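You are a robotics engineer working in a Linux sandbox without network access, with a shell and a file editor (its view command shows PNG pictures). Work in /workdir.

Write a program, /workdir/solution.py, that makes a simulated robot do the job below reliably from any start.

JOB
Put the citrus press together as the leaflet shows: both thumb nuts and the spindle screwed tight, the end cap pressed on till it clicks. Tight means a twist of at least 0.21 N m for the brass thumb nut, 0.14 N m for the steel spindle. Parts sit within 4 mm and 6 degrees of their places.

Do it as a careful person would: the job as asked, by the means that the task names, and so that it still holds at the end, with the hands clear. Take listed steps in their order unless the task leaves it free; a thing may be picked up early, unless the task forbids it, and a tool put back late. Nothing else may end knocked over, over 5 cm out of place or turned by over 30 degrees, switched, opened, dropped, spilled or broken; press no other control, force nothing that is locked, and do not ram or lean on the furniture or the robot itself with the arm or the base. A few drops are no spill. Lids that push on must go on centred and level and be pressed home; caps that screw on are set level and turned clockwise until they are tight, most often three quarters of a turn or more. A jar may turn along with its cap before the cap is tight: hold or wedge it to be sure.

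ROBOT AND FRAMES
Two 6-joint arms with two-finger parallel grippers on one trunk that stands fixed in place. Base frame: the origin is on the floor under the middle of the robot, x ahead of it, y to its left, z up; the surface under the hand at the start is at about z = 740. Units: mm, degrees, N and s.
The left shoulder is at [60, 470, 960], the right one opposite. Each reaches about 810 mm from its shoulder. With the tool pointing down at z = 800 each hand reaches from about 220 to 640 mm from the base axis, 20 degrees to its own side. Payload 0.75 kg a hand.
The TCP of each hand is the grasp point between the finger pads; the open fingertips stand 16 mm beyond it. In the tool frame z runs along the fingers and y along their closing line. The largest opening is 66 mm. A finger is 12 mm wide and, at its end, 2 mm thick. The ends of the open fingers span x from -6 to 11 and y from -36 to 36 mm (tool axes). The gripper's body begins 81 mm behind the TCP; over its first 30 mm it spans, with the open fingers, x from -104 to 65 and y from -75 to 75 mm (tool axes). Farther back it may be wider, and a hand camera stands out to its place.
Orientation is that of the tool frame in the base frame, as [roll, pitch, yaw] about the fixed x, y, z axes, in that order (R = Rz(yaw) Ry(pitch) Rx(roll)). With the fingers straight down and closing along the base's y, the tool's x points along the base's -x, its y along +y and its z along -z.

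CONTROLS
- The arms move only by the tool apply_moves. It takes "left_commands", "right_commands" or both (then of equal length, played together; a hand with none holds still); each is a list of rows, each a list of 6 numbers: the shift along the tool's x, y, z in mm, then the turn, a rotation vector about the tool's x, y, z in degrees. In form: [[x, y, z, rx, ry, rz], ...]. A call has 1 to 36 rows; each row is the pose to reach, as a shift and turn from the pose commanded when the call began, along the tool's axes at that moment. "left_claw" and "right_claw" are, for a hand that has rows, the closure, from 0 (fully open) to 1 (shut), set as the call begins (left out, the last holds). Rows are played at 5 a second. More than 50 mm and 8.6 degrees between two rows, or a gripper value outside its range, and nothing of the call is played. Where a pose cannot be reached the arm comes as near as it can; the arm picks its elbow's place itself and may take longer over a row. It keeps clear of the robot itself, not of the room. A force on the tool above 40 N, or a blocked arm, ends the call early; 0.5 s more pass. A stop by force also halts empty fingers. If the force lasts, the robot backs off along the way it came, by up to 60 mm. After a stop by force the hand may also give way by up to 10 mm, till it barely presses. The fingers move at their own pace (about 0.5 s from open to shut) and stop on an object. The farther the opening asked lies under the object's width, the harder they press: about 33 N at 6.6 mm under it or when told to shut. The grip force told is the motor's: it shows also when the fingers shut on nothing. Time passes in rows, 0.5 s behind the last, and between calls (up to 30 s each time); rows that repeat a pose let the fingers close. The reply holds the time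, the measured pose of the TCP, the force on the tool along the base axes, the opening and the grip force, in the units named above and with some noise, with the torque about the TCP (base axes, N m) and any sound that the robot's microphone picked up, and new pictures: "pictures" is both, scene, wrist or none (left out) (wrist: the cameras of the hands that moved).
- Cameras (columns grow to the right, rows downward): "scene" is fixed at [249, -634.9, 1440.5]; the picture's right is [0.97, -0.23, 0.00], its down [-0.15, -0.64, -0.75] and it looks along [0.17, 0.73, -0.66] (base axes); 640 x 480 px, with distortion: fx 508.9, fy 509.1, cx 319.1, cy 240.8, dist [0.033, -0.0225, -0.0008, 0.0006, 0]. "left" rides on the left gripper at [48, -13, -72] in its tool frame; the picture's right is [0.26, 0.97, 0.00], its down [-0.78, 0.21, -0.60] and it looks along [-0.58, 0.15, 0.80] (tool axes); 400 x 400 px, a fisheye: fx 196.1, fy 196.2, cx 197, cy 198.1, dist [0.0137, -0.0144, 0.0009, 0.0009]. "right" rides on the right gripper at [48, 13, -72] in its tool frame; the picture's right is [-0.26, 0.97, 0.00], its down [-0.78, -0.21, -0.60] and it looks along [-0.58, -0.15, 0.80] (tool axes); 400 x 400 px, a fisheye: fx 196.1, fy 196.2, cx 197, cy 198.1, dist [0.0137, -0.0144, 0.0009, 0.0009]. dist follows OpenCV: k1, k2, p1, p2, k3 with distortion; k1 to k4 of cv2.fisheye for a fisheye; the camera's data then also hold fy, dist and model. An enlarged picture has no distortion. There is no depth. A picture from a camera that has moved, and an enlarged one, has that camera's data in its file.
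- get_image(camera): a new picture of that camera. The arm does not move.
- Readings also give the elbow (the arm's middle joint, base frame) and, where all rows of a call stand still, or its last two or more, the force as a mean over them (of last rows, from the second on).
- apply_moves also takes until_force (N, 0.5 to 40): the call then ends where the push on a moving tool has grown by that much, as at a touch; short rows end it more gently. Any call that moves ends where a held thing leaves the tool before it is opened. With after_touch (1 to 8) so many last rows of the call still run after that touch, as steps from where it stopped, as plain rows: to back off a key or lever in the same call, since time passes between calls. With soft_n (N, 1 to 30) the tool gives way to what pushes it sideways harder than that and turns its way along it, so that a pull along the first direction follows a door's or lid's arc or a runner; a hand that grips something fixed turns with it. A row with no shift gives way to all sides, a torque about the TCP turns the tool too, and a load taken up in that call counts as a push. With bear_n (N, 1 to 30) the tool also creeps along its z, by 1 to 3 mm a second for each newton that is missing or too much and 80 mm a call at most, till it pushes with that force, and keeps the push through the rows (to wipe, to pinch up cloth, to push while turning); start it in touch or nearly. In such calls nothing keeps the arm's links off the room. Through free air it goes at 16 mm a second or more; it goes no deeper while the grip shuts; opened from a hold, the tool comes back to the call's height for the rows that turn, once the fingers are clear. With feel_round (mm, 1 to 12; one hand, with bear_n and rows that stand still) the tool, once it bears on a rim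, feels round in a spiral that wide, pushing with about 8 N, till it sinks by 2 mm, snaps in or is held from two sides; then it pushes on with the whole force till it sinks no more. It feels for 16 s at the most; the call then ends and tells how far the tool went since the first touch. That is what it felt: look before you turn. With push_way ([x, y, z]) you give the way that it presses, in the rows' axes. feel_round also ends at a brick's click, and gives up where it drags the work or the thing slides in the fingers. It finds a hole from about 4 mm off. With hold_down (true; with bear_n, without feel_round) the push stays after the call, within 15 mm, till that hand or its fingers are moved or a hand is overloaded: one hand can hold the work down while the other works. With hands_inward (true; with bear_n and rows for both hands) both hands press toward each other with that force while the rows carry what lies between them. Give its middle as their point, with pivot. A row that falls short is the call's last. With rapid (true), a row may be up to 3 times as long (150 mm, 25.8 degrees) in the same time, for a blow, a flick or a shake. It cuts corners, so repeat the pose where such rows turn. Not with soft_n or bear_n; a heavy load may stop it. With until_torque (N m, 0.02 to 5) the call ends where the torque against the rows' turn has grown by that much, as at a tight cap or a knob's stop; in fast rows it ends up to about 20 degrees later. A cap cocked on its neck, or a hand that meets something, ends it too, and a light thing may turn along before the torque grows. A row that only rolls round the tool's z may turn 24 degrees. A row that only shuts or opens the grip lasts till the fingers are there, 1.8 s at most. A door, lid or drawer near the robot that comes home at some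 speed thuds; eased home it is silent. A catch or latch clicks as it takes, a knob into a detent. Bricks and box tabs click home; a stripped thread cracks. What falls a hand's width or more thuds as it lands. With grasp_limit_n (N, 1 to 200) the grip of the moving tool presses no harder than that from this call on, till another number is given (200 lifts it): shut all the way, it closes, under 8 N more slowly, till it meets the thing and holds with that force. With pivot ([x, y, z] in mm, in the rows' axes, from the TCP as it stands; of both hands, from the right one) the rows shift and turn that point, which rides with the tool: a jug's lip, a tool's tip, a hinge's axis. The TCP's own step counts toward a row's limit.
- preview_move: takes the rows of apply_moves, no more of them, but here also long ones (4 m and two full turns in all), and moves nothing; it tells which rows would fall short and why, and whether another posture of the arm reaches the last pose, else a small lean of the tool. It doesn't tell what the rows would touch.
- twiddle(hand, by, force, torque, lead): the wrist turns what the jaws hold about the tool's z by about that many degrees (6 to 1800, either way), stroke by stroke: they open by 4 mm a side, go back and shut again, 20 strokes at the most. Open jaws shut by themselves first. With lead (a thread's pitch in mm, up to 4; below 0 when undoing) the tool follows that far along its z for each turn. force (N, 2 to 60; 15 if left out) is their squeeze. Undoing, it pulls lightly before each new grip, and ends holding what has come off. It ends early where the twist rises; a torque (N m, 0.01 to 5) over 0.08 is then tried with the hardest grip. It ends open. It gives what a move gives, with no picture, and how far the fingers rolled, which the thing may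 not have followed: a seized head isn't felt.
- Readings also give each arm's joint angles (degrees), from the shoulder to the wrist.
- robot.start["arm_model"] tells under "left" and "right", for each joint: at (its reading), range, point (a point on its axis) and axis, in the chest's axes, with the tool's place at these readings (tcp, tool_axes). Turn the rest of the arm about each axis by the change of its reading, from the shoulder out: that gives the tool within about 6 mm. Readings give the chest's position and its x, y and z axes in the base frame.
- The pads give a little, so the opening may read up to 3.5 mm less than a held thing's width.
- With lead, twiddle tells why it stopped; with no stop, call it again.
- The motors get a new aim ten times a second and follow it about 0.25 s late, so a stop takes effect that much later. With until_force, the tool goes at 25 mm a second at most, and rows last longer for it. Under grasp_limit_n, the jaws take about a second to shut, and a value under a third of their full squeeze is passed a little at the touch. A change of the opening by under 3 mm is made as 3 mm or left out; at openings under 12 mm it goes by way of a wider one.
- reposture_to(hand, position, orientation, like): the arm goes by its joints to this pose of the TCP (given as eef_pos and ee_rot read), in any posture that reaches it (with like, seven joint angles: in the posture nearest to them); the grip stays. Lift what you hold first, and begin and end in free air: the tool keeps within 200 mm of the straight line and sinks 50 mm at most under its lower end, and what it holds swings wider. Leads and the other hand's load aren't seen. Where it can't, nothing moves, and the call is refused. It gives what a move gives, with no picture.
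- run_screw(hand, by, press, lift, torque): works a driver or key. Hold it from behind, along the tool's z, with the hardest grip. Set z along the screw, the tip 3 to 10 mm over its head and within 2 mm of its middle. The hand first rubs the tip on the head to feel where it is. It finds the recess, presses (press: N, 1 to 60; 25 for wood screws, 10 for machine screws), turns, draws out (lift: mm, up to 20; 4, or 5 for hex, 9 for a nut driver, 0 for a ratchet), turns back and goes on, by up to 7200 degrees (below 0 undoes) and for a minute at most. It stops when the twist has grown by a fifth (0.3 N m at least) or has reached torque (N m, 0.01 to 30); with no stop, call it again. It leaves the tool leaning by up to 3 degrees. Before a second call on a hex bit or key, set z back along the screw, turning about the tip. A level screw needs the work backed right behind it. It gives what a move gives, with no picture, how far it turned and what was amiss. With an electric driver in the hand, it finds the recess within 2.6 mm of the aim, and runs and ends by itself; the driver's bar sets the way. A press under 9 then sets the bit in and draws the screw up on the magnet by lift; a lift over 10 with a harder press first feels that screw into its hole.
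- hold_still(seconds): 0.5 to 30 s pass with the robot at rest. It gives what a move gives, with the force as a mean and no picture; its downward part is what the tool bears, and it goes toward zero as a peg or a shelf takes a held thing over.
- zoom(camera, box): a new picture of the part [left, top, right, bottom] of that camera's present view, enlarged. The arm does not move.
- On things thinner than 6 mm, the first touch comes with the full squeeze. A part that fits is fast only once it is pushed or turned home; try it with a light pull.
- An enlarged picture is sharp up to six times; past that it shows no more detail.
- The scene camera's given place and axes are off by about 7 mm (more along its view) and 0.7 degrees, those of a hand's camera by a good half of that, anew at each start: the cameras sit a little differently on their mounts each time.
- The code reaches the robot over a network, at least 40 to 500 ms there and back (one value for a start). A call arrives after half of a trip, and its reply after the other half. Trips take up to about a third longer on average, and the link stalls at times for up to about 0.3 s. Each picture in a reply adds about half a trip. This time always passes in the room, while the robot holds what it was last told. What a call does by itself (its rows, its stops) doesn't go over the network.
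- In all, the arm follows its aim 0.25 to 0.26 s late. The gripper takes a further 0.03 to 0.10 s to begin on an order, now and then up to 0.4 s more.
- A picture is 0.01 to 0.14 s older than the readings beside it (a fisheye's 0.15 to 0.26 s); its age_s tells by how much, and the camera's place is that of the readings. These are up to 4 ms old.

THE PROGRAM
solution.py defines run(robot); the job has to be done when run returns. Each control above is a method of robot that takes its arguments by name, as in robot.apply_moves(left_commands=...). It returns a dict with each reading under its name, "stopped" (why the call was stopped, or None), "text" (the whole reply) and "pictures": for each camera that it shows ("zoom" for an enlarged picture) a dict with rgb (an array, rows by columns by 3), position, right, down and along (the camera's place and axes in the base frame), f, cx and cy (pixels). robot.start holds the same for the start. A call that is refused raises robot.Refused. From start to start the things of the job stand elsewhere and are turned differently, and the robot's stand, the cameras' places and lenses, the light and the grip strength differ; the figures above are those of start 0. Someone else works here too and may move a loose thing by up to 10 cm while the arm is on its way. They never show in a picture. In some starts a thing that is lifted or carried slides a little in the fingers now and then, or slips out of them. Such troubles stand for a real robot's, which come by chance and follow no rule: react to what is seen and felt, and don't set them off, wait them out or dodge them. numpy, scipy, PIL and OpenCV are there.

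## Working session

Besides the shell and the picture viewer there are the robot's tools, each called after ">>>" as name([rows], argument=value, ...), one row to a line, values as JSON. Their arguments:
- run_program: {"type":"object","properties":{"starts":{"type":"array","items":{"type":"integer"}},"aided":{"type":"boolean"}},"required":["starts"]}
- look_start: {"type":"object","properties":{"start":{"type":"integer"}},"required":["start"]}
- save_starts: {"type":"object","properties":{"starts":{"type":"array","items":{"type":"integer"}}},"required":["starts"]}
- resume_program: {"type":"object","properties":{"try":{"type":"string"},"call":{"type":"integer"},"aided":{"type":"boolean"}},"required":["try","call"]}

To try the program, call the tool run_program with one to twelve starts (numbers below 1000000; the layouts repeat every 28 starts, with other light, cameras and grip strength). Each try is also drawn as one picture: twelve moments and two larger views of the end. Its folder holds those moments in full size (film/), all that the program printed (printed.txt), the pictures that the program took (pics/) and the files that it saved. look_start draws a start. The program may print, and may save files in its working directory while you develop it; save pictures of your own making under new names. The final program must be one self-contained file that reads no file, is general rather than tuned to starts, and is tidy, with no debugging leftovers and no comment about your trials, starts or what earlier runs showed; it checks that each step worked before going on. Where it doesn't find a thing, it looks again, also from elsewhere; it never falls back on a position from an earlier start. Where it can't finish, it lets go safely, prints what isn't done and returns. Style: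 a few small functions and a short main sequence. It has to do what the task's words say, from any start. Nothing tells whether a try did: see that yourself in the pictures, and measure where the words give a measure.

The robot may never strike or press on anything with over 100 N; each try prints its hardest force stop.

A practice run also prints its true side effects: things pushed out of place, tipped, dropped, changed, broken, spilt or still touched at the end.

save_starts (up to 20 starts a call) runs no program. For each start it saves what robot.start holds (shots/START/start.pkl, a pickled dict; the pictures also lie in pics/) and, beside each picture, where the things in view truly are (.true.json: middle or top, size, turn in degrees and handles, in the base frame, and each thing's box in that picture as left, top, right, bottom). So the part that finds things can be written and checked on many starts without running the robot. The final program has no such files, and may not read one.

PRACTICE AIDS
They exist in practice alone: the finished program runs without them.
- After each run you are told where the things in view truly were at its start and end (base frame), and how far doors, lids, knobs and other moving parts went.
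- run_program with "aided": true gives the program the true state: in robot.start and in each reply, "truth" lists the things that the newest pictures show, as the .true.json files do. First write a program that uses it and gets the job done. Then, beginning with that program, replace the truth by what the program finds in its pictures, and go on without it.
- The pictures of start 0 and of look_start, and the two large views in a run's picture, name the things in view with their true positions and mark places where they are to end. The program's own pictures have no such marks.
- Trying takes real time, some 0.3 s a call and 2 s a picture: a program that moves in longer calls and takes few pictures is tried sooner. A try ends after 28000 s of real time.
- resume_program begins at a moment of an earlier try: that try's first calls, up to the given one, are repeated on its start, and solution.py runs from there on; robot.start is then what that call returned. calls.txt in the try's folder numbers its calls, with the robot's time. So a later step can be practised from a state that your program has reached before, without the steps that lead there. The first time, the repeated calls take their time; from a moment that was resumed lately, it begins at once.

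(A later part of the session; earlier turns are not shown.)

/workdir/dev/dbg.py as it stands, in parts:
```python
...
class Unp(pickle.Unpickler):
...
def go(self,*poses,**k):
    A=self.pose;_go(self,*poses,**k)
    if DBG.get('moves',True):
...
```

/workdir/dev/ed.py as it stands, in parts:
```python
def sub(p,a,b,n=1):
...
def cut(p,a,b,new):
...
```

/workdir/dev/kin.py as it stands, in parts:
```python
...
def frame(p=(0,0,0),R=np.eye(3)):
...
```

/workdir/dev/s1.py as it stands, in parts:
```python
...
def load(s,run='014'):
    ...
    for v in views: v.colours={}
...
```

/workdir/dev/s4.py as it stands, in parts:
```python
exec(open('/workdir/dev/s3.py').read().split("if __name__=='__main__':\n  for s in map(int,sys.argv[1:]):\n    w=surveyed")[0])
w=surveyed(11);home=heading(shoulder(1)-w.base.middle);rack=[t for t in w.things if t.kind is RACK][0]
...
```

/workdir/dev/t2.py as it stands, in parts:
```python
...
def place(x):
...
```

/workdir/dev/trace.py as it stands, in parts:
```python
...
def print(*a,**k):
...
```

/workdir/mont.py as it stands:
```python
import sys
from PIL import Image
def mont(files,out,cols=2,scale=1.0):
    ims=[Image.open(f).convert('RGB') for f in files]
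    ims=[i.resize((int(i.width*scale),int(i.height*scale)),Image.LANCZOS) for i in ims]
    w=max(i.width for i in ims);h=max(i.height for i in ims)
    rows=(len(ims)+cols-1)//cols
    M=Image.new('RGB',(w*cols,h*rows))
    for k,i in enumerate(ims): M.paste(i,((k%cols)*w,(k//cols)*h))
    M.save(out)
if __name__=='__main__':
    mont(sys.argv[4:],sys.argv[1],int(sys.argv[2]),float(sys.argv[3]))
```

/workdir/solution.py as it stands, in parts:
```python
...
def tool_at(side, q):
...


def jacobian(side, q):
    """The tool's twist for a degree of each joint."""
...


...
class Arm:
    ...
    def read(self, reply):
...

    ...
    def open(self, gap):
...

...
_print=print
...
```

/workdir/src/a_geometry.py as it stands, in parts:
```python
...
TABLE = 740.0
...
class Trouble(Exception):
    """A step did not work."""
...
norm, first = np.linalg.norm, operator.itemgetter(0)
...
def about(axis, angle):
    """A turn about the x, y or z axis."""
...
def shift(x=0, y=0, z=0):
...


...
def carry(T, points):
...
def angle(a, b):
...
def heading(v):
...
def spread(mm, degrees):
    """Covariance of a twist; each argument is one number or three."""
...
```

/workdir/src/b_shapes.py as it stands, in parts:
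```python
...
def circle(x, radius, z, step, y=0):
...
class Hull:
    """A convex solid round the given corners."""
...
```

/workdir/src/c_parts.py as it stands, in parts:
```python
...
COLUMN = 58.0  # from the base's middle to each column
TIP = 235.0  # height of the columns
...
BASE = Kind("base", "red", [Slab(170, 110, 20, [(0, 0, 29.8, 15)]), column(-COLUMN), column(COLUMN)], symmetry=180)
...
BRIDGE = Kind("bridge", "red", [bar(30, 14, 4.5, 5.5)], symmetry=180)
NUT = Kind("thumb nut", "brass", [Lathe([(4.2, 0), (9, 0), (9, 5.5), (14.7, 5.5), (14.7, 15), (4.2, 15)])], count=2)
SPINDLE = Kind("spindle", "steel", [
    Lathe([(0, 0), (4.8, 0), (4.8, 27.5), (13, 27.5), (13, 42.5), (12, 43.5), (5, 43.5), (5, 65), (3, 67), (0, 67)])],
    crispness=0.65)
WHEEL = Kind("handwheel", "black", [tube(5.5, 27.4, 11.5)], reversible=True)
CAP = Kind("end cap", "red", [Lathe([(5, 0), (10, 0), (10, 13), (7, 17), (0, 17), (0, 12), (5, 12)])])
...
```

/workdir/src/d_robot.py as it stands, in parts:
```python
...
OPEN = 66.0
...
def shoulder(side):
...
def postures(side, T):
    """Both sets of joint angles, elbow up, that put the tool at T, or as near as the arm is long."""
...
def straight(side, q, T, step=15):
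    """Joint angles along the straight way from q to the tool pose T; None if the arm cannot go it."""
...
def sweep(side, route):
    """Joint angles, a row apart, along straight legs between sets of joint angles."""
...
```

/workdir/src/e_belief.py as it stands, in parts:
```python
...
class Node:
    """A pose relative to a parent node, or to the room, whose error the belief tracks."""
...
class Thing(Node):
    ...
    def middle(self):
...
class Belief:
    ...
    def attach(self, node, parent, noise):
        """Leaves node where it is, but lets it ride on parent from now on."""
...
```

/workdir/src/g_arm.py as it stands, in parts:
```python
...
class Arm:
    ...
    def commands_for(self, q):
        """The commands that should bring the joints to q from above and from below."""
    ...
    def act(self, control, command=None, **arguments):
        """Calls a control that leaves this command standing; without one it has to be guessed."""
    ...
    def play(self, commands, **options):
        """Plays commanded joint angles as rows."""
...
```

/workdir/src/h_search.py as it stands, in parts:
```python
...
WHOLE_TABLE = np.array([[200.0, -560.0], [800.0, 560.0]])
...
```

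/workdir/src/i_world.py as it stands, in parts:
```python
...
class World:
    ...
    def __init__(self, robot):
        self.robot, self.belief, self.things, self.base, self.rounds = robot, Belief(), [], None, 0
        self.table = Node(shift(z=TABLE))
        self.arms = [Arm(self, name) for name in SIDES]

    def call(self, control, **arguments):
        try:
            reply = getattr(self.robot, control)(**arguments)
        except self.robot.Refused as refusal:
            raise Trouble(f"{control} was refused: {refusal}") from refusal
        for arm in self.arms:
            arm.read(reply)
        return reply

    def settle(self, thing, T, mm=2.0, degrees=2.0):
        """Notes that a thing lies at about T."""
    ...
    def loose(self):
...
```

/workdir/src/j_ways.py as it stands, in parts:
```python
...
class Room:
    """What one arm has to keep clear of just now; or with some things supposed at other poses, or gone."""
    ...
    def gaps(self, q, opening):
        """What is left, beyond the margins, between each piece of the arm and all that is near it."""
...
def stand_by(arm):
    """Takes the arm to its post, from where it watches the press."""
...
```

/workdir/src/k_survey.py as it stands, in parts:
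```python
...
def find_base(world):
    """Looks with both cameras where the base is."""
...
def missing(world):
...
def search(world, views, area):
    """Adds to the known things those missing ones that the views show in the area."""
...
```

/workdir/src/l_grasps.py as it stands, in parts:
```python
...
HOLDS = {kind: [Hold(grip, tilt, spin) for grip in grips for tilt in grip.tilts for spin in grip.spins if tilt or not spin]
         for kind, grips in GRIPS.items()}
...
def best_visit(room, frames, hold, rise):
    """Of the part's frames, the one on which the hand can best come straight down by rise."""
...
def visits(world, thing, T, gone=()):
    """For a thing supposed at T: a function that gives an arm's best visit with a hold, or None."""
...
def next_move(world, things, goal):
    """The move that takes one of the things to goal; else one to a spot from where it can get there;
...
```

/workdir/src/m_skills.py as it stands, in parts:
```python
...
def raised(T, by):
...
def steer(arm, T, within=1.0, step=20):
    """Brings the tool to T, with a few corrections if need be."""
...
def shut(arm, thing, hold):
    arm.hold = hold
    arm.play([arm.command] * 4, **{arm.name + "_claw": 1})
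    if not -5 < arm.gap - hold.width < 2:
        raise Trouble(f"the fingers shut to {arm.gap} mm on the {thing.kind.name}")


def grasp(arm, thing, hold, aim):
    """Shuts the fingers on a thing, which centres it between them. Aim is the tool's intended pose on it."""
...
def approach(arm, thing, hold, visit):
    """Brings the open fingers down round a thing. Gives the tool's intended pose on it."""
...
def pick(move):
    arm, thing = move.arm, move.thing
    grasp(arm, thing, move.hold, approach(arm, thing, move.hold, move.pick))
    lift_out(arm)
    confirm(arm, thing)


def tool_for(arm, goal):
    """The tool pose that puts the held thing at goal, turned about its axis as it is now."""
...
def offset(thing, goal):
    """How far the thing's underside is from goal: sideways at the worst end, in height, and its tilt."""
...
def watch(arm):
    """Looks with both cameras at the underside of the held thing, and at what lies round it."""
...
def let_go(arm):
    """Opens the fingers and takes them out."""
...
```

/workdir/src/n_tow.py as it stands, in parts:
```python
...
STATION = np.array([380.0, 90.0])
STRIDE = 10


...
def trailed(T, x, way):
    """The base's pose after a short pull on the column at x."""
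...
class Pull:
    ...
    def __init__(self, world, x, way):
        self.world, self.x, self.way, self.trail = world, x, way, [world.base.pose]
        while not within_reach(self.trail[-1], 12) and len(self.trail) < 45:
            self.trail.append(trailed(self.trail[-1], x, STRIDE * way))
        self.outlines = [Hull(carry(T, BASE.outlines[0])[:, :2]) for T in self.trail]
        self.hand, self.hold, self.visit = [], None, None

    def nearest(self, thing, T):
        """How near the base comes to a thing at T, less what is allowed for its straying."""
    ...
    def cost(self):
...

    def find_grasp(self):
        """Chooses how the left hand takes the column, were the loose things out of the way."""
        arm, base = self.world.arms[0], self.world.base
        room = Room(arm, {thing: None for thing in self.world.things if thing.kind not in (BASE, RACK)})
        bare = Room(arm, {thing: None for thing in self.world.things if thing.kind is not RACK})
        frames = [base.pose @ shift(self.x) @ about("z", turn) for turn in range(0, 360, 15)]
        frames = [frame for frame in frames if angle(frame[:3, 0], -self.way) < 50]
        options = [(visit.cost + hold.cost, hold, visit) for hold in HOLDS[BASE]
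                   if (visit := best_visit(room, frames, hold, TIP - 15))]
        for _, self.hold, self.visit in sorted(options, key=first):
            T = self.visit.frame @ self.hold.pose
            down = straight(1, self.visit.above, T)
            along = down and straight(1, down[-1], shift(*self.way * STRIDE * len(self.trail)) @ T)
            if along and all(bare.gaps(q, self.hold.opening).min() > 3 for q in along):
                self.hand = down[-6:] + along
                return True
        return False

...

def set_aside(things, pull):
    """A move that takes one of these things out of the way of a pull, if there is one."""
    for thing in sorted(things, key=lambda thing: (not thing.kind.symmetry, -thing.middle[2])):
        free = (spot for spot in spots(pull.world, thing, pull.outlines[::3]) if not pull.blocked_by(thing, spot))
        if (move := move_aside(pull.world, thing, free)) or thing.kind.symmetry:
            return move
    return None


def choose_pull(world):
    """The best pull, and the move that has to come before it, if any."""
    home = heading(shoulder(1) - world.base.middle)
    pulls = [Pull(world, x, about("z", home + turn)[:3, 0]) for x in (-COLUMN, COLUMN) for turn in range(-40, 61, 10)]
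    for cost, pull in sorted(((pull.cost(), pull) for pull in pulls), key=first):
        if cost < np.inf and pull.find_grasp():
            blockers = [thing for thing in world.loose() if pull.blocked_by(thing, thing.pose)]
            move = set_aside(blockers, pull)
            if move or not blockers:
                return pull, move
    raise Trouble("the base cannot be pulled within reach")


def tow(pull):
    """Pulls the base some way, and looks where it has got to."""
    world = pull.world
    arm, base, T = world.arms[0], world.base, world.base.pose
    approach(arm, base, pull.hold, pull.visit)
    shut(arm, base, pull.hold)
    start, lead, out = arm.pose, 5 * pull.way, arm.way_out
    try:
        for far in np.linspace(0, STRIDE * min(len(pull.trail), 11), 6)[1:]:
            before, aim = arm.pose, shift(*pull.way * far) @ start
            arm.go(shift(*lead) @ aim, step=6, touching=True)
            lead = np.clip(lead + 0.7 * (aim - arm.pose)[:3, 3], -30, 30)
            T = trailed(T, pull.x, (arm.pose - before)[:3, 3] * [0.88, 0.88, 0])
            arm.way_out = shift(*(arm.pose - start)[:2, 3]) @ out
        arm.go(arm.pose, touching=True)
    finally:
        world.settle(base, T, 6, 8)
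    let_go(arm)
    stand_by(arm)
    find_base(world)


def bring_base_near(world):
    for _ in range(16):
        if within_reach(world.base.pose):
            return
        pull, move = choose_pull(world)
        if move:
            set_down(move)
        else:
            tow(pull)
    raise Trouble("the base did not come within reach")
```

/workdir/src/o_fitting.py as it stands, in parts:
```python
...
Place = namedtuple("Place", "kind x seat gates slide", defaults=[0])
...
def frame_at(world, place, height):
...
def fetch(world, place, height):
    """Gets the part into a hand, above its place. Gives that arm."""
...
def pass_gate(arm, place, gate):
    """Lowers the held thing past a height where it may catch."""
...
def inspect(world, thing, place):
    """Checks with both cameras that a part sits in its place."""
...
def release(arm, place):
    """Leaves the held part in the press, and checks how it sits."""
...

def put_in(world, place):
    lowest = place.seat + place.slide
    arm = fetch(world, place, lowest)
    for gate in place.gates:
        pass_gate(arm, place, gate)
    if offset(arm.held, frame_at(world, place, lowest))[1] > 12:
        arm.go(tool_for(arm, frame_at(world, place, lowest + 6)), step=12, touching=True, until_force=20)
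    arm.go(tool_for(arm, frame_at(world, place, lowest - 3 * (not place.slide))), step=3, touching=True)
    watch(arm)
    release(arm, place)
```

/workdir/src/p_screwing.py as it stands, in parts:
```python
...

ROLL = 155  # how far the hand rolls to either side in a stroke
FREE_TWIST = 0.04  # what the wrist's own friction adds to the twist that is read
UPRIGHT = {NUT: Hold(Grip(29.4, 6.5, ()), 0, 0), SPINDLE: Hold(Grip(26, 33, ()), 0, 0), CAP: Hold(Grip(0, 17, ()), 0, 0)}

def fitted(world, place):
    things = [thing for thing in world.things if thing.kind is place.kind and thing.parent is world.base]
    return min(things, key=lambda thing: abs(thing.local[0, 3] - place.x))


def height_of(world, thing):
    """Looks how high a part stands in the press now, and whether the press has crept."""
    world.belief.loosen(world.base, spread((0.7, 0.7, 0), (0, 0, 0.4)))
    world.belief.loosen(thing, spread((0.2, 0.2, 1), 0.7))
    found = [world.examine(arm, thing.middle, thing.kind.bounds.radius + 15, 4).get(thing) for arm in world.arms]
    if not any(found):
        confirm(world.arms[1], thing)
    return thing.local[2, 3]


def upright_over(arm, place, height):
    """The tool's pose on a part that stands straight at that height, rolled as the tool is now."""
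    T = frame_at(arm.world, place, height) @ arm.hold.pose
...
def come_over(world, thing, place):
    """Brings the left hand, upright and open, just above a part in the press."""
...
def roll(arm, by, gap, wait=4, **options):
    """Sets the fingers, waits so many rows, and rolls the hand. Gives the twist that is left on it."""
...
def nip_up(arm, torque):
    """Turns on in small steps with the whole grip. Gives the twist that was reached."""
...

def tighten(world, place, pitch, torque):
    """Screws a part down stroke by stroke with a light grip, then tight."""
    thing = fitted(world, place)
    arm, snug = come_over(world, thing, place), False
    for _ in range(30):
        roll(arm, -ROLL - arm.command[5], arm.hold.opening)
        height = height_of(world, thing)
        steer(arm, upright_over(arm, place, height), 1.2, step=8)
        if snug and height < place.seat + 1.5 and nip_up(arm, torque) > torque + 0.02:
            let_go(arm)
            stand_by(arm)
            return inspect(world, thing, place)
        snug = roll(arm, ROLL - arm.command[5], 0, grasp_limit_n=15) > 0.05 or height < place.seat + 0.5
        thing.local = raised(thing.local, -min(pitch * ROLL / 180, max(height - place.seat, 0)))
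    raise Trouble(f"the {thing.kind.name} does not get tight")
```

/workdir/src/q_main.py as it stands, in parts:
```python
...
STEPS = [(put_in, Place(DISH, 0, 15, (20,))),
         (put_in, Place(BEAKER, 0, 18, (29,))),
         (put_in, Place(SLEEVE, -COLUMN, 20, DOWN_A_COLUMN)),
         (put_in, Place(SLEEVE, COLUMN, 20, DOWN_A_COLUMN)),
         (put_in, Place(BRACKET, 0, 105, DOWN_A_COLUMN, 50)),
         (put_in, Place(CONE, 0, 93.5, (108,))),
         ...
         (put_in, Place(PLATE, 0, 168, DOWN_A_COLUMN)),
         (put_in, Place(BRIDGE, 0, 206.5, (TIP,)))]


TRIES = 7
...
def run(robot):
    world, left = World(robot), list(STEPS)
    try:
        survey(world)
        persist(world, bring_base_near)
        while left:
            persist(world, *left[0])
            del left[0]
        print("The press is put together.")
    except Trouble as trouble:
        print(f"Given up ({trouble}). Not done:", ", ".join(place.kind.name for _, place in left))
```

```bash
cd /workdir; grep -l 'TOW' runs/*/dbg.txt; for r in 016_start1 023_start1 ; do echo $r; grep -A16 'TOW ' runs/$r/dbg.txt | grep -v 'cal\|follow' | cut -c1-170 | head -20; done; for r in 018_start19 019_start19 020_start19 020_start17; do echo $r;  tail -5 runs/$r/dbg.txt | cut -c1-200; done; ls dev/r*.py; cat dev/r2.py | head -30
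```

```text
runs/017_start19/dbg.txt
runs/021_start1/dbg.txt
016_start1
023_start1
018_start19
   0.0 #0 [585.3, 34.0, 793.7] [11.3, -7.0, -0.8] [-0.05, -0.02, -0.01] 11.7 32.0 None
   0.0 #0 [578.4, 42.3, 792.1] [11.4, -5.7, -0.1] [-0.03, 0.01, -0.04] 11.7 32.2 None
   0.0 #0 [571.2, 50.3, 791.0] [11.6, -6.5, -0.9] [0.03, 0.02, -0.07] 11.7 31.7 None
   0.0 #0 [549.7, 45.3, 788.6] [0.6, -0.7, 0.0] [0.01, 0.09, -0.06] 0.0 24.8 stopped in row 3 (left hand): the held thing left the tool; the commanded pose is now the measured one
   0.0 #0 [540.9, 53.8, 776.7] [3.4, -3.0, -3.4] [-0.01, 0.12, 0.0] 0.0 25.0 None
019_start19
   0.0 #0 [591.9, 34.0, 790.0] [-174.8, 57.7, 157.1] [11.9, -5.4, 0.0] [-0.14, -0.03, 0.01] 7.9 31.7 None
   0.0 #0 [574.3, 52.2, 786.7] [-174.9, 57.4, 157.7] [11.9, -4.8, -0.3] [-0.05, 0.0, 0.06] 8.5 32.1 None
   0.0 #0 [554.8, 68.5, 784.3] [-175.3, 57.1, 157.8] [12.7, -4.4, -1.7] [-0.07, 0.04, 0.03] 9.3 32.2 None
   0.0 #0 [534.5, 82.1, 783.5] [-175.7, 56.9, 157.6] [11.7, -3.7, -2.8] [0.03, 0.0, 0.06] 9.3 32.1 None
   0.0 #0 [514.0, 93.5, 783.3] [-175.8, 56.8, 157.6] [10.8, -2.8, -2.3] [0.06, 0.06, 0.03] 9.3 31.8 None
020_start19
    if arm.world.examine(arm, thing.middle, thing.kind.bounds.radius + 8 + tries, tries).get(thing):
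       ~~~~~~~~~~~~~~~~~^^^^^^^^^^^^^^^^^^^^^^^^^^^^^^^^^^^^^^^^^^^^^^^^^^^^^^^^^^^^^^^^
TypeError: examine() takes 4 positional arguments but 5 were given

 132.7 #104 real 138 s cpu 36 s
020_start17
    if arm.world.examine(arm, thing.middle, thing.kind.bounds.radius + 8 + tries, tries).get(thing):
       ~~~~~~~~~~~~~~~~~^^^^^^^^^^^^^^^^^^^^^^^^^^^^^^^^^^^^^^^^^^^^^^^^^^^^^^^^^^^^^^^^
TypeError: examine() takes 4 positional arguments but 5 were given

 129.5 #103 real 130 s cpu 35 s
dev/r1.py
dev/r2.py
dev/r3.py
dev/r4.py
dev/r5.py
dev/replay.py
TRIES=3
def run(robot):
    def main():
        world=restore(robot,'/workdir/runs/023_start1/ck_spring-.pkl')
        for step in STEPS[9:]: persist(world,*step)
        place=Place(NUT,COLUMN,220.5,(TIP,))
        arm=fetch(world,place,place.seat,0);at=functools.partial(frame_at,world,place)
        arm.go(tool_for(arm,at(TIP+7)),step=12);watch(arm);align(arm,at(TIP+4),.7)
        checkpoint(world,'nut_over')
        for h in (233,230,226):
            arm.go(tool_for(arm,at(h)),step=3,touching=True);watch(arm);rep(arm.held,at(0),'NUT at')
    guarded(main)
```

```bash
cd /workdir; for r in 017_start19 021_start1 ; do echo $r; grep -A18 'TOW ' runs/$r/dbg.txt | grep -v 'cal\|follow' | cut -c1-170 | head -22; done; cat runs/019_start19/dbg.txt | cut -c1-170 | tail -22; ls dev/x*.py; grep -l 'bear\|pull\|lead' dev/x*.py dev/r1.py; cat dev/r1.py | head -30
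```

```text
017_start19
 247.9 #186 TOW -58.0 143.8245456202697 31 60 from [546.61 -37.26] -148.52662838432775 expect [464.89  18.04] -116.91584332083255
 257.8 #189   look l r163 base 0.74 n252 s2.1; rack 0.99 n107 s3.0; sleeve 0.88 n48 s1.4; cone 0.66 n97 s1.8
 259.7 #190     go l by [ -1.1  -0.3 -23.3] err [-0.1 -0.8 -0.4] 0.18 F [ 0. -1.  2.] 
 259.7 #191   look l r163 base 0.65 n221 s1.2; rack 0.96 n98 s2.3; beaker 1.00 n29 s2.2; cone 0.57 n72 s1.1
 266.1 #192     go l by [   0.1    0.8 -199.7] err [-1.8 -0.3 -1.9] 0.52 F [-2.  2.  3.] 
 267.1 #193     go l by [1.8 0.3 1.9] err [-1.1 -0.  -1.8] 0.33 F [-1.  2.  2.] 
 268.2 #194     go l by [1.1 0.  1.8] err [-0.  -0.7  0.4] 0.32 F [-1.  1.  2.] 
 272.7 #196 apply_moves STOPPED stopped in row 10 (left hand): the held thing left the tool; the commanded pose is now the measured one
  File "solution.py", line 1803, in run
    bring_base_near(world);show_things(world);checkpoint(world,'towed')
    ~~~~~~~~~~~~~~~^^^^^^^
  File "solution.py", line 1650, in bring_base_near
    tow(pull)
    ~~~^^^^^^
  File "solution.py", line 1798, in tow
    say('TOW',p.x,heading(p.way),len(p.trail),p.hold.tilt,'from',p.world.base.pose[:2,3],heading(p.world.base.pose[:2,0]),'expect',p.trail[min(len(p.trail)-1,13)][:2,3],h
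021_start1
 321.7 #292 TOW -58.0 -172 8 66 from [447.46 126.25] 93 expect [402.21 111.95] 68
 332.2 #295   look l r165 base 0.69 n168 s0.9; sleeve 0.97 n62 s0.9; rack 0.81 n139 s1.0
 334.2 #296     go l by [  0.4   1.8 -35.8] err [-1.2  0.9 -3.4] 0.67 F [0. 0. 2.] 
 334.2 #297   look l r165 base 0.66 n264 s0.8; sleeve 0.91 n58 s0.5; rack 0.72 n155 s0.8; spindle 0.67 n15 s0.4
 336.3 #298     go l by [ 1.5 -0.5  2.6] err [ 0.7 -2.1  0.7] 0.39 F [-2.  3.  1.] 
 337.3 #299     go l by [-0.7  2.1 -0.7] err [-0.4  0.8  0.4] 0.38 F [ 3. -4. -1.] 
 343.0 #300     go l by [   0.4   -0.8 -185.1] err [ 0.4 -2.2 -1.8] 0.45 F [-2.  3.  3.] 
 344.1 #301     go l by [-0.4  2.2  1.8] err [ 0.9 -0.1  0.9] 0.23 F [ 3. -3. -4.] 
 345.1 #302     go l by [-0.9  0.1 -0.9] err [ 0.7 -0.   1. ] 0.36 F [ 0. -2. -1.] 
 348.5 #304     go l by [-20.8  -3.1   0. ] err [ 7.6  4.6 -0.1] 0.63 F [ 9. -7. -3.] T
 350.4 #305     go l by [-25.3  -9.7   0.2] err [13.4 10.2 -0.2] 2.02 F [10. -5. -4.] T
 352.6 #306     go l by [-33.8 -17.3   0.3] err [20.9 17.3 -0.1] 3.12 F [ 9. -3. -3.] T
 355.3 #307     go l by [-43.3 -26.1   0. ] err [28.8 25.2  0.2] 4.40 F [10.  2. -2.] T
 358.4 #308     go l by [-52.2 -35.1  -0.4] err [44.6 34.7  0.9] 6.76 F [ 9. 12.  4.] T
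 361.5 #310     go l by [ 0.  0. 15.] err [ 0.9  1.3 -1. ] 0.52 F [ 2. -3. -4.] 
 364.6 #311     go l by [ 12.3  10.8 205.4] err [-0.1 -1.5  2.7] 0.38 F [ 0. -1. -2.] 
   0.0 #0 [619.5, -4.0, 802.0] [-174.4, 58.3, 155.7] [-1.9, 2.9, 2.9] [-0.02, -0.06, -0.07] 36.0 0.1 None
   0.0 #0 [622.1, -1.1, 801.3] [-174.8, 58.4, 156.0] [-4.5, 5.9, 4.2] [-0.1, 0.1, -0.15] 6.5 32.3 None
   0.0 #0 [607.9, 15.0, 794.8] [-174.1, 58.2, 156.9] [11.3, -7.8, 0.0] [-0.09, -0.08, 0.02] 7.3 31.8 None
   0.0 #0 [591.9, 34.0, 790.0] [-174.8, 57.7, 157.1] [11.9, -5.4, 0.0] [-0.14, -0.03, 0.01] 7.9 31.7 None
   0.0 #0 [574.3, 52.2, 786.7] [-174.9, 57.4, 157.7] [11.9, -4.8, -0.3] [-0.05, 0.0, 0.06] 8.5 32.1 None
   0.0 #0 [554.8, 68.5, 784.3] [-175.3, 57.1, 157.8] [12.7, -4.4, -1.7] [-0.07, 0.04, 0.03] 9.3 32.2 None
   0.0 #0 [534.5, 82.1, 783.5] [-175.7, 56.9, 157.6] [11.7, -3.7, -2.8] [0.03, 0.0, 0.06] 9.3 32.1 None
   0.0 #0 [514.0, 93.5, 783.3] [-175.8, 56.8, 157.6] [10.8, -2.8, -2.3] [0.06, 0.06, 0.03] 9.3 31.8 None
dev/x1.py
dev/x2.py
dev/x3.py
dev/x4.py
dev/x5.py
dev/x6.py
dev/x7.py
TRIES=3
def run(robot):
    def main():
        world=restore(robot,'/workdir/runs/021_start1/ck_sleeve+.pkl')
        world.belief.forget(world.table);world.table.local=shift(z=TABLE)
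        for t in world.things:
            if t.parent is world.table:
                T=t.pose;world.settle(t,shift(z=TABLE-carry(T,t.kind.skin)[:,2].min())@T,1,1)
        for a in world.arms: world.belief.loosen(a.offsets,spread(.15,.15))
        find_base(world)
        show_things(world)
        for step in STEPS[4:]: persist(world,*step)
    guarded(main)
```

```bash
cd /workdir; cat > /tmp/a.py <<'E'
import os;os.chdir('/tmp')
exec(open('/workdir/solution.py').read())
for run,rng in (('021_start1',range(302,311)),('019_start19',None)):
    f=f'/workdir/runs/{run}/log.pkl'
    if not os.path.exists(f): _print('no',f);continue
    L=pickle.load(open(f,'rb'))
    for i,(c,k,b,r,n) in enumerate(L[:-1]):
        if rng is None or n in rng:
            cmd,rd=L[i+1][2][0];T=tool_at(1,rd);F=np.array(r['left_ft_force']);M=np.array(r['left_ft_torque'])
            J=jacobian(1,rd);W=np.r_[T[:3,:3].T@F*np.degrees(1)/1000,T[:3,:3].T@M];tau=J.T@W
            _print(n,'q',rd.round(),'dq',(rd-cmd).round(1),'tau',tau.round(2),'F',F,'lead',(tool_at(1,cmd)-T)[:3,3].round(1),T[:3,3].round())
E
python3 /tmp/a.py; ls runs/019_start19
```

```text
302 q [-52.  40. 107. -46. -38.  23.] dq [ 0.1  1.  -0.1 -0.2  0.2 -0. ] tau [-0.69 -0.02 -0.54  0.22  0.08 -0.  ] F [ 0.5 -2.1 -0.6] lead [ 0.8 -2.6 10. ] [477.  82. 818.]
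303 q [-52.  40. 107. -45. -38.  22.] dq [ 0.1  1.  -0.   0.1  0.1 -0.3] tau [-0.26 -0.87 -2.53  0.42 -0.18 -0.07] F [ 5.5 -5.9 -0.5] lead [ 1.2 -2.1 10.1] [476.  82. 818.]
304 q [-54.  39. 109. -48. -40.  23.] dq [ 1.1  2.1 -0.4  0.4  0.6  0.1] tau [ 0.58 -0.1  -2.91  0.59 -0.13  0.05] F [ 9.1 -7.  -2.8] lead [-4.7 -8.4 19.6] [463.  83. 817.]
305 q [-56.  39. 110. -51. -42.  24.] dq [ 1.7  2.2 -0.5 -0.6  0.2  0.6] tau [ 1.8   0.4  -2.35  0.38 -0.2   0.07] F [10.1 -5.  -3.5] lead [-10.3 -14.3  19.2] [451.  84. 817.]
306 q [-58.  38. 111. -54. -43.  25.] dq [ 2.8  2.  -0.2 -0.3  0.1  0. ] tau [ 2.58  0.62 -1.56  0.11 -0.34  0.09] F [ 9.4 -2.6 -3.2] lead [-17.7 -21.7  18.5] [438.  84. 817.]
307 q [-60.  38. 112. -59. -45.  26.] dq [ 3.9  1.9  0.2 -0.5 -0.2  0.4] tau [ 4.32  0.5  -0.52 -0.31 -0.75  0.1 ] F [ 9.7  2.1 -1.8] lead [-25.5 -30.   17.7] [423.  83. 816.]
308 q [-62.  38. 112. -64. -47.  28.] dq [ 5.8  0.2  0.8 -1.  -0.6  0.7] tau [ 7.47 -1.27  0.98 -1.09 -2.32  0.15] F [ 9.1 11.8  4.4] lead [-40.1 -41.7   5.5] [414.  82. 816.]
309 q [-64.  38. 111. -64. -47.  28.] dq [ 3.9  0.4  0.7 -1.1 -0.6  0.7] tau [ 5.22 -1.17  1.64 -1.05 -1.9   0.19] F [ 3.8 11.1  5. ] lead [-27.3 -29.7   6.1] [402.  71. 816.]
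310 q [-64.  36. 112. -66. -46.  31.] dq [ 0.2  2.  -0.1 -0.4  0.   0.3] tau [-0.23  1.75 -0.08  0.12  0.65  0.03] F [ 2.2 -3.3 -4.5] lead [ 0.4 -4.9 17.6] [402.  72. 829.]
no /workdir/runs/019_start19/log.pkl
calls.txt
dbg.txt
film
film.png
pics
printed.txt
solution.py
```

```bash
cd /workdir; python3 - <<'E'
import sys;sys.path.insert(0,'dev')
from ed import *
cut('n_tow.py','    def find_grasp(self):','def set_aside','''    def find_grasp(self, arm):
        """Chooses how this hand takes the column, were the loose things out of the way."""
        base, gone, self.arm = self.world.base, dict.fromkeys(self.world.loose()), arm
        frames = [base.pose @ shift(self.x) @ about("z", turn) for turn in range(0, 360, 15)]
        frames = [frame for frame in frames if angle(frame[:3, 0], -self.way) < (50 if arm.side > 0 else 120)]
        options = [(visit.cost + hold.cost, hold, visit) for hold in HOLDS[BASE]
                   if (visit := best_visit(Room(arm, gone), frames, hold, TIP - 15))]
        for strides, (_, self.hold, self.visit) in itertools.product((45, STRIDES), sorted(options, key=first)):
            T, trail = self.visit.frame @ self.hold.pose, self.trail[1:strides + 1]
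            down = straight(arm.side, self.visit.above, T)
            along = down and straight(arm.side, down[-1], shift(*self.way * STRIDE * (len(trail) - 0.1)) @ T, STRIDE)
            if along and all(Room(arm, {**gone, base: T}).gaps(q, self.hold.opening).min() > 0 for q, T in zip(along, trail)):
                self.hand = down[-6:] + along
                return True
        return False

    def blocked_by(self, thing, T):
        room = Room(self.arm, {**dict.fromkeys(self.world.things), thing: T})
        return self.nearest(thing, T) < 0 or any(room.gaps(q, self.hold.opening).min(initial=9) < 3 for q in self.hand)


''')
sub('n_tow.py','STRIDE = 10\n','STRIDE, STRIDES = 10, 10  # in one pull; in longer ones the column creeps out of the fingers\n')
sub('n_tow.py','self.hand, self.hold, self.visit = [], None, None','self.arm, self.hand, self.hold, self.visit = None, [], None, None')
sub('n_tow.py','''    for cost, pull in sorted(((pull.cost(), pull) for pull in pulls), key=first):
        if cost < np.inf and pull.find_grasp():''','''    for arm, (cost, pull) in itertools.product(world.arms, sorted(((pull.cost(), pull) for pull in pulls), key=first)):
        if cost < np.inf and pull.find_grasp(arm):''')
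cut('n_tow.py','def tow(pull)','def bring_base_near','''def strain(arm, T):
    """Commands the tool to T from the command that stands, whatever holds it back."""
    goal = arm.commands_for(min(postures(arm.side, T), key=lambda q: norm(q - arm.joints))).mean(0)
    arm.play(sweep(arm.side, [arm.command, (arm.command + goal) / 2, goal]))


def tow(pull):
    """Pulls the base some way, and looks where it has got to."""
    world, arm = pull.world, pull.arm
    base, T, strides = world.base, world.base.pose, min(len(pull.trail) - 1, STRIDES)
    approach(arm, base, pull.hold, pull.visit)
    shut(arm, base, pull.hold)
    start, lead, out = arm.pose, 5 * pull.way, arm.way_out
    try:
        for far in STRIDE * np.minimum(np.arange(1.5, strides + 4, 1.5), strides + 0.5):
            before, aim = arm.pose, shift(*pull.way * far) @ start
            strain(arm, shift(*lead) @ aim)
            lead = np.clip(lead + (aim - arm.pose)[:3, 3] * [0.7, 0.7, 0], -70, 70)
            T = trailed(T, pull.x, (arm.pose - before)[:3, 3] * [0.88, 0.88, 0])
            arm.way_out = shift(*(arm.pose - start)[:2, 3]) @ out
        strain(arm, arm.pose)
    finally:
        world.settle(base, T, 6, 8)
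    let_go(arm)
    stand_by(arm)
    find_base(world)


''')
sub('m_skills.py','arm.play([arm.command] * 4, **{arm.name + "_claw": 1})','arm.play([arm.command] * 4, grasp_limit_n=200, **{arm.name + "_claw": 1})')
sub('m_skills.py','''    arm, thing = move.arm, move.thing
    grasp(''','''    arm, thing = move.arm, move.thing
    arm.world.heard = ""
    grasp(''')
sub('i_world.py','''        self.table = Node(shift(z=TABLE))
''','''        self.table, self.heard = Node(shift(z=TABLE)), ""
''')
sub('i_world.py','''            arm.read(reply)
''','''            arm.read(reply)
        self.heard += str(reply.get("heard", ""))
''')
cut('o_fitting.py','def put_in','\n\n\n' ,'''def fitted(world, place):
    """The part that is in this place, if there is one."""
    return next((thing for thing in world.things if thing.kind is place.kind and thing.parent is world.base
                 and abs(thing.local[0, 3] - place.x) < 20), None)


def put_in(world, place):
    """Fetches a part and lowers it into its place."""
    lowest = place.seat + place.slide
    arm = fetch(world, place, lowest)
    for gate in place.gates:
        pass_gate(arm, place, gate)
    if offset(arm.held, frame_at(world, place, lowest))[1] > 12:
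        arm.go(tool_for(arm, frame_at(world, place, lowest + 6)), step=12, touching=True, until_force=20)
    arm.go(tool_for(arm, frame_at(world, place, lowest - 3 * (not place.slide))), step=3, touching=True)
    watch(arm)
    return release(arm, place)''')
sub('o_fitting.py','''    stand_by(arm)
    inspect(world, thing, place)
''','''    stand_by(arm)
    inspect(world, thing, place)
    return thing
''')
cut('p_screwing.py','def fitted','def height_of','')
sub('p_screwing.py','''ROLL = 155''','''Thread = namedtuple("Thread", "pitch end torque")  # end is the height at which the part is screwed home
ROLL = 155''')
cut('p_screwing.py','def tighten',None,'''def screw_on(world, place, thread):
    """Puts a part on its thread, screws it down stroke by stroke with a light grip, then tight."""
    thing = fitted(world, place) or put_in(world, place)
    arm, snug = come_over(world, thing, place), False
    for _ in range(20):
        roll(arm, -ROLL - arm.command[5], arm.hold.opening)
        height = height_of(world, thing)
        steer(arm, upright_over(arm, place, height), 1.2, step=8)
        if snug and height < thread.end + 1.5 and nip_up(arm, thread.torque) > thread.torque + 0.02:
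            let_go(arm)
            stand_by(arm)
            return inspect(world, thing, place._replace(seat=thread.end))
        snug = roll(arm, ROLL - arm.command[5], 0, grasp_limit_n=15) > 0.05 or height < thread.end + 0.5
        thing.local = raised(thing.local, -min(thread.pitch * ROLL / 180, max(height - thread.end, 0)))
    raise Trouble(f"the {thing.kind.name} does not get tight")


def press_on(world, place):
    """Puts a part in its place and pushes on it with the shut fingertips, ever harder, till it clicks."""
    thing = fitted(world, place) or put_in(world, place)
    arm = come_over(world, thing, place)
    arm.open(0)
    steer(arm, upright_over(arm, place, height_of(world, thing) + 3), 1, 6)
    for push in (12, 18, 24, 30):
        arm.act("apply_moves", left_commands=[[0] * 6] * 12, bear_n=push)
        if clicked := "snap" in world.heard or "click" in world.heard:
            break
    arm.act("apply_moves", left_commands=[[0, 0, -back, 0, 0, 0] for back in range(6, 40 + push, 6)])
    arm.open(OPEN)
    stand_by(arm)
    inspect(world, thing, place)
    if not clicked:
        raise Trouble(f"the {thing.kind.name} did not click")


''')
sub('q_main.py','''         (put_in, Place(BRIDGE, 0, 206.5, (TIP,)))]

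''','''         (put_in, Place(BRIDGE, 0, 206.8, (TIP,))),
         (screw_on, Place(NUT, -COLUMN, 229.2, (TIP + 1,)), Thread(1.25, 221.2, 0.21)),
         (screw_on, Place(NUT, COLUMN, 229.2, (TIP + 1,)), Thread(1.25, 221.2, 0.21)),
         (screw_on, Place(SPINDLE, 0, 203, (221,)), Thread(1.5, 193.8, 0.14)),
         (put_in, Place(WHEEL, 0, 237.2, (260.7,))),
         (press_on, Place(CAP, 0, 250.2, (260.7,)))]
''')
sub('q_main.py','for _, place in left','for _, place, *_ in left')
E
sed -i "s/if r.get('sound') or 'ound' in r\['text'\].*/if r.get('heard'): say('HEARD',r['heard'])/" dev/dbg.py
cat > dev/s3.py <<'E'
# offline: plans the tow and all moves on the surveyed layouts
exec(open('/workdir/dev/s1.py').read().split("if __name__")[0])
def surveyed(s):
    f=f'/tmp/w{s}.pkl'
    if not os.path.exists(f):
        w,views=load(s);search(w,views,WHOLE_TABLE);pickle.dump((w,0,0),open(f,'wb'))
    w=Unp(open(f,'rb')).load()[0];w.tabletop=Hull(np.vstack([carry(t.pose,t.kind.skin)[:,:2] for t in w.things]));return w
def set_down(move):
    print('   aside',move.thing.kind.name,move.arm.name[0],move.thing.middle[:2].round(),move.place.frame[:2,3],'%.1f'%move.cost,move.hold.tilt);move.arm.world.settle(move.thing,move.place.frame)
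def tow(p):
    T=p.trail[min(len(p.trail)-1,10)];print('   tow',p.arm.name,p.x,round(heading(p.way)),len(p.trail),p.hold.tilt,'->',T[:2,3].round(),round(heading(T[:2,0])));p.world.settle(p.world.base,T)
def plan_all(w):
    t0=time.time();out=[]
    try:
        bring_base_near(w);print('   %.0f s'%(time.time()-t0))
        for task,p,*th in STEPS:
            goal=frame_at(w,p,p.seat+p.slide)
            for _ in range(6):
                m,final=next_move(w,[t for t in w.loose() if t.kind is p.kind],goal)
                out.append('%s%s:%s%d(%.1f)'%('' if final else '>',m.thing.kind.name.split()[-1][:4],m.arm.name[0],m.hold.tilt,m.cost))
                if final: break
                w.settle(m.thing,m.place.frame)
            else: raise Trouble('loop '+p.kind.name)
            w.settle(m.thing,frame_at(w,p,p.seat));w.belief.attach(m.thing,w.base,spread(1,1))
            if task is not put_in and not visits(w,m.thing,frame_at(w,p,p.seat+5))(w.arms[0],UPRIGHT[p.kind]): out.append('NOT-OVER')
            if th: m.thing.local=shift(p.x,0,th[0].end)
    except Trouble as e: print('TROUBLE',e)
    print(' '.join(out),'%.0f s'%(time.time()-t0),flush=True)
if __name__=='__main__':
  for s in map(int,sys.argv[1:]):
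    w=surveyed(s);print('==',s,w.base.middle.round(),[k.name for k in missing(w)]);plan_all(w)
E
cat dev/lib.py; ./mk.sh dev/trace.py; ls /tmp/w*.pkl; python3 tab.py | cut -c1-100 | head -24
```

```text
import glob,pickle,time,sys,os
exec(''.join(open(f).read() for f in sorted(glob.glob('/workdir/src/[a-y]_*.py'))))
exec(open('/workdir/dev/show.py').read())
np.set_printoptions(precision=2,suppress=True,linewidth=200)
class Fake:
    def __init__(s,start): s.start=start
NAMES={'press base':BASE,'black drip dish':DISH,'juice beaker':BEAKER,'wide red bracket':BRACKET,'juice cone':CONE,'brass pip sieve':SIEVE,'ribbed reamer':REAMER,'black sleeve':SLEEVE,'return spring':SPRING,'domed press plate':PLATE,'narrow red bridge':BRIDGE,'black handwheel':WHEEL,'brass thumb nut':NUT,'steel spindle':SPINDLE}
def truth(s):
    import json
    T={}
    for c in ['scene','left','right']:
        for t in json.load(open(f'/workdir/shots/{s%28}/pics/000_{c}.true.json'))['things']: T[(t['name'],tuple(t['centre']))]=t
    return [(NAMES[t['name']],shift(*t['centre'][:2],t['foot_top_z'][0])@about('z',t['yaw'])) for t in T.values() if t['name'] in NAMES]
exec(open('/workdir/dev/dbg.py').read().split('import types')[1].split('def show_things')[0].split('def checkpoint')[0]+'class Kept'+open('/workdir/dev/dbg.py').read().split('class Kept')[1].split('def show_things')[0]);DBG={}
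2138 solution.py
/tmp/w10.pkl
/tmp/w11.pkl
/tmp/w17.pkl
/tmp/w19.pkl
/tmp/w3.pkl
/tmp/w4.pkl
/tmp/w5.pkl
/tmp/w8.pkl
0 16 cam [ 249.  -634.9 1440.5] 508.9 196.1 (400, 400, 3)
    base(474,55,y87) dish(666,386) beak(646,293) brak(471,260,y88) cone(591,131) siev(345,-97) ream(
1 16 cam [ 249.8  814.9 1405.1] 491.0 196.1 (400, 400, 3)
    base(449,123,y-88) dish(628,314) beak(708,296) brak(539,308,y-92) cone(352,-39) siev(295,-163) r
2 16 cam [ 175.4 -773.8 1461.4] 567.6 196.1 (400, 400, 3)
    base(533,0,y-169) dish(728,284) beak(652,179) brak(493,217,y-80) cone(376,-14) siev(325,-184) re
3 16 cam [-307.7  726.4 2261.1] 635.0 196.1 (400, 400, 3)
    base(599,124,y-161) dish(655,445) beak(745,404) brak(530,370,y-90) cone(325,-68,T4,F[738.0, 772.
4 16 cam [ 134.9  733.  1364.5] 511.5 196.1 (400, 400, 3)
    base(566,-73,y9) dish(692,280) beak(600,151) brak(480,220,y-90) cone(313,-208,F[756.0, 785.0]) s
5 16 cam [ 228.3 -626.4 1571.8] 542.1 196.1 (400, 400, 3)
    base(483,-44,y-87) dish(612,225) beak(595,-20) brak(522,145,y97) cone(608,-125) siev(353,-89) re
6 16 cam [-411.3  874.9 2156.4] 635.0 196.1 (400, 400, 3)
    base(455,92,y-98) dish(629,190) beak(662,416) brak(499,315,y-88) cone(368,-50) siev(299,65) ream
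7 16 cam [ 140.5  722.6 1497.2] 527.5 196.1 (400, 400, 3)
    base(548,-44,y-141) dish(508,339) beak(628,247) brak(504,199,y103) cone(370,-361) siev(339,-167)
8 16 cam [ 247.6  718.  1349.2] 504.1 196.1 (400, 400, 3)
    base(480,-21,y-88) dish(636,261) beak(645,71) brak(504,268,y-111) cone(638,-267,T43,F[718.0, 792
9 16 cam [  77.3 -725.  1462.5] 516.5 196.1 (400, 400, 3)
    base(489,-74,y-89) dish(652,109) beak(622,19) brak(506,129,y-81) cone(334,-84) siev(351,-323) re
10 16 cam [ 315.1  687.6 1486.4] 503.3 196.1 (400, 400, 3)
    base(559,53,y168) dish(585,285) beak(585,182) brak(474,228,y-91) cone(596,-116) siev(466,-86) re
11 16 cam [ -351.7 -1802.7  2010.6] 635.0 196.1 (400, 400, 3)
    base(608,-78,y-92) dish(443,51) beak(483,-68) brak(554,216,y-126) cone(368,-412) siev(366,-239) 
```

```bash
cd /workdir; (timeout 560 python3 dev/s3.py 3 4 5 8 > /tmp/a.txt 2>&1 &) ; timeout 560 python3 dev/s3.py 10 11 17 19 > /tmp/b.txt 2>&1; sleep 5; cat /tmp/a.txt /tmp/b.txt | cut -c1-420
```

```text
== 3 [603. 124. 858.] []
   aside sleeve l [386.  65.] [525. 240.] 0.8 0
   aside spring l [450.  86.] [315.  15.] 1.1 0
   aside spindle l [455.  22.] [356.5   0. ] 4.7 90
   aside end cap l [374. 170.] [405. 255.] 2.1 0
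   aside handwheel l [442. 205.] [600. 255.] 4.1 0
   tow left -58.0 178 23 66 -> [506. 118.] 9
   tow left -58.0 -178 13 66 -> [406. 112.] 5
   tow left -58.0 -176 3 66 -> [387. 110.] 5
   24 s
TROUBLE the spring cannot be got to its place
dish:l45(5.5) beak:l50(4.3) slee:l62(3.1) slee:r62(3.8) brac:l10(3.2) cone:r60(5.5) siev:r45(5.0) ream:r45(4.2) spri:r35(2.3) 53 s
== 4 [565. -75. 858.] []
   aside press plate l [389. 234.] [285. -60.] 4.4 0
   aside bracket l [480. 218.] [615. 240.] 4.6 25
   aside spring l [545.  21.] [270. 105.] 2.4 35
   aside end cap l [371. 127.] [330. 135.] 2.2 0
   aside thumb nut l [438.  92.] [285.  60.] 1.8 0
   tow left -58.0 103 37 66 -> [538. -11.] -25
   tow left -58.0 105 26 66 -> [499.  68.] -48
   tow left -58.0 117 15 66 -> [447. 152.] -55
   aside bridge l [294. 254.] [510. 255.] 2.5 0
   tow left -58.0 161 5 72 -> [415. 170.] -47
   22 s
dish:l45(6.0) beak:l50(4.2) >slee:r35(1.9) slee:l62(3.1) slee:r62(3.9) brac:l10(4.3) cone:r60(5.6) >siev:r0(1.3) siev:l45(5.2) ream:l45(4.8) spri:l0(1.6) spri:r55(3.3) plat:l0(3.5) brid:l0(1.6) nut:l0(1.1) nut:l25(1.9) spin:r70(3.3) hand:l0(2.2) cap:l25(3.2) 82 s
== 5 [480. -46. 857.] []
   aside press plate l [392. 190.] [ 285. -135.] 5.3 25
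   aside bracket l [520. 143.] [540. 180.] 4.5 10
   aside end cap l [460. 288.] [330. 120.] 2.2 0
   aside thumb nut l [379.  28.] [345.  60.] 1.8 0
   tow left 58.0 109 23 66 -> [455.  49.] 100
   tow left 58.0 113 13 66 -> [422. 143.] 106
   tow left -58.0 148 3 66 -> [410. 155.] 102
   23 s
TROUBLE the bridge cannot be got to its place
dish:l45(5.8) >beak:r35(3.2) beak:l50(4.3) slee:r62(3.3) >slee:r55(3.3) slee:l62(3.0) brac:l10(3.8) >cone:r25(2.9) cone:l45(5.5) siev:l45(5.1) >ream:r0(1.2) ream:l35(4.3) spri:r55(2.9) >spri:r0(0.6) spri:l35(2.3) plat:l25(4.9) 89 s
== 8 [464.   0. 858.] ['beaker']
   aside press plate l [353. 199.] [375. 270.] 3.2 0
   aside end cap l [364.  45.] [540. 180.] 3.0 25
   aside thumb nut r [337. -11.] [270. -90.] 1.9 0
   aside handwheel r [270.  28.] [270. -15.] 3.4 0
   tow left -58.0 141 19 66 -> [417.  58.] 64
   tow left -58.0 141 9 66 -> [376.  89.] 35
   22 s
TROUBLE the drip dish cannot be got to its place
 26 s
== 10 [561.  54. 858.] []
   aside bracket l [476. 229.] [300. 120.] 3.5 0
   aside beaker l [586. 183.] [360.  30.] 1.9 25
   aside drip dish l [585. 286.] [345. -60.] 3.5 25
   tow left -58.0 110 30 66 -> [529. 113.] -157
   aside press plate l [395. 268.] [390. 270.] 3.2 0
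   tow left -58.0 113 19 66 -> [513. 179.] -123
   tow left -58.0 137 8 66 -> [484. 218.] -99
   24 s
dish:l45(6.1) beak:l50(3.9) slee:l62(3.3) >slee:r35(2.1) slee:l62(3.1) brac:l10(3.1) >cone:r25(3.2) cone:l0(3.5) siev:l45(5.6) ream:l0(2.7) spri:l35(2.3) >spri:r0(0.6) spri:l35(2.4) >plat:l35(5.2) plat:l0(2.5) brid:l0(1.8) nut:l0(1.5) >nut:r0(2.4) nut:l0(1.8) >spin:r70(4.8) spin:l70(3.6) hand:l35(3.7) cap:l0(2.1) 85 s
== 11 [611. -78. 857.] ['spindle']
TROUBLE the base cannot be pulled within reach
 1 s
== 17 [479.  68. 857.] []
   aside bridge l [310. 333.] [420. 405.] 2.2 0
   aside bracket l [459. 265.] [345. 300.] 3.4 0
   aside end cap l [387. 191.] [480. 330.] 2.2 0
   tow left 58.0 136 14 72 -> [427. 141.] 111
   tow left -58.0 -172 5 66 -> [402. 139.] 97
   14 s
dish:l45(5.8) beak:l50(4.1) slee:r62(3.2) >slee:r55(3.9) slee:l62(3.0) brac:l10(3.1) >cone:r60(4.8) cone:l0(4.8) siev:l45(6.2) >ream:r0(1.5) ream:l0(3.8) spri:l35(2.3) spri:l55(3.8) plat:l0(3.3) brid:l0(1.6) nut:l0(1.6) nut:l25(3.0) spin:r70(3.4) hand:l0(2.2) cap:l0(2.1) 126 s
== 19 [546. -35. 857.] []
   aside bridge l [305. 100.] [345. 225.] 2.2 0
   aside end cap r [395. -11.] [ 270. -135.] 3.2 0
   aside thumb nut l [424.  99.] [405. 375.] 1.5 0
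   tow left -58.0 134 29 66 -> [485.   6.] 0
   tow left -58.0 133 19 66 -> [414.  59.] -22
   tow left -58.0 131 9 66 -> [357. 110.] -33
   24 s
dish:l45(5.3) beak:l50(4.3) slee:r55(3.5) slee:r55(3.9) brac:l10(3.7) cone:r60(7.7) siev:r45(4.9) ream:r45(4.0) spri:l0(2.0) spri:r35(2.7) plat:l0(2.2) brid:l40(4.2) nut:l0(1.1) nut:l25(2.1) spin:r70(3.6) hand:r35(3.7) cap:r35(3.9) 65 s
```

```bash
cd /workdir; cat > dev/s6.py <<'E'
exec(open('/workdir/dev/s3.py').read().split("if __name__=='__main__':\n  for s in map(int,sys.argv[1:]):\n    w=surveyed")[0])
def draw(w,out,extra=()):
    im=np.full((700,1120,3),235,np.uint8);P=lambda p:np.int32(np.c_[560-p[:,1],850-p[:,0]])
    for k,T in [(t.kind,t.pose) for t in w.things]+list(extra):
        H=carry(T,k.skin)[:,:2];H=H[ConvexHull(H).vertices];cv2.polylines(im,[P(H)],True,(0,0,0) if T[2,3]<TABLE+12 else (200,120,0))
        if T[2,3]<TABLE+14 or k is SPINDLE: cv2.putText(im,k.name.split()[-1][:5],tuple(P(H.mean(0)[None])[0]+[-15,4]),0,.4,(0,0,255),1)
    H=w.tabletop.corners;cv2.polylines(im,[P(H[ConvexHull(H).vertices])],True,(0,180,0))
    for x in range(200,850,100): cv2.putText(im,str(x),(2,850-x),0,.4,(0,0,0))
    for y in range(-500,550,100): cv2.putText(im,str(y),(560-y,695),0,.4,(0,0,0))
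    for side in(1,-1): cv2.circle(im,tuple(P(shoulder(side)[None])[0]),590,(200,200,200))
    cv2.imwrite(out,im)
if __name__=='__main__':
  for s in map(int,sys.argv[1:]):
    w=surveyed(s);print('==',s);plan_all(w);draw(w,f'/tmp/p{s}.png');pickle.dump((w,0,0),open(f'/tmp/f{s}.pkl','wb'))
E
(python3 dev/s6.py 3 8 >/dev/null &); python3 dev/s6.py 11 5 > /dev/null; python3 mont.py /tmp/m.png 2 0.7 /tmp/p3.png /tmp/p5.png /tmp/p8.png /tmp/p11.png
```

```text
(no output)
```

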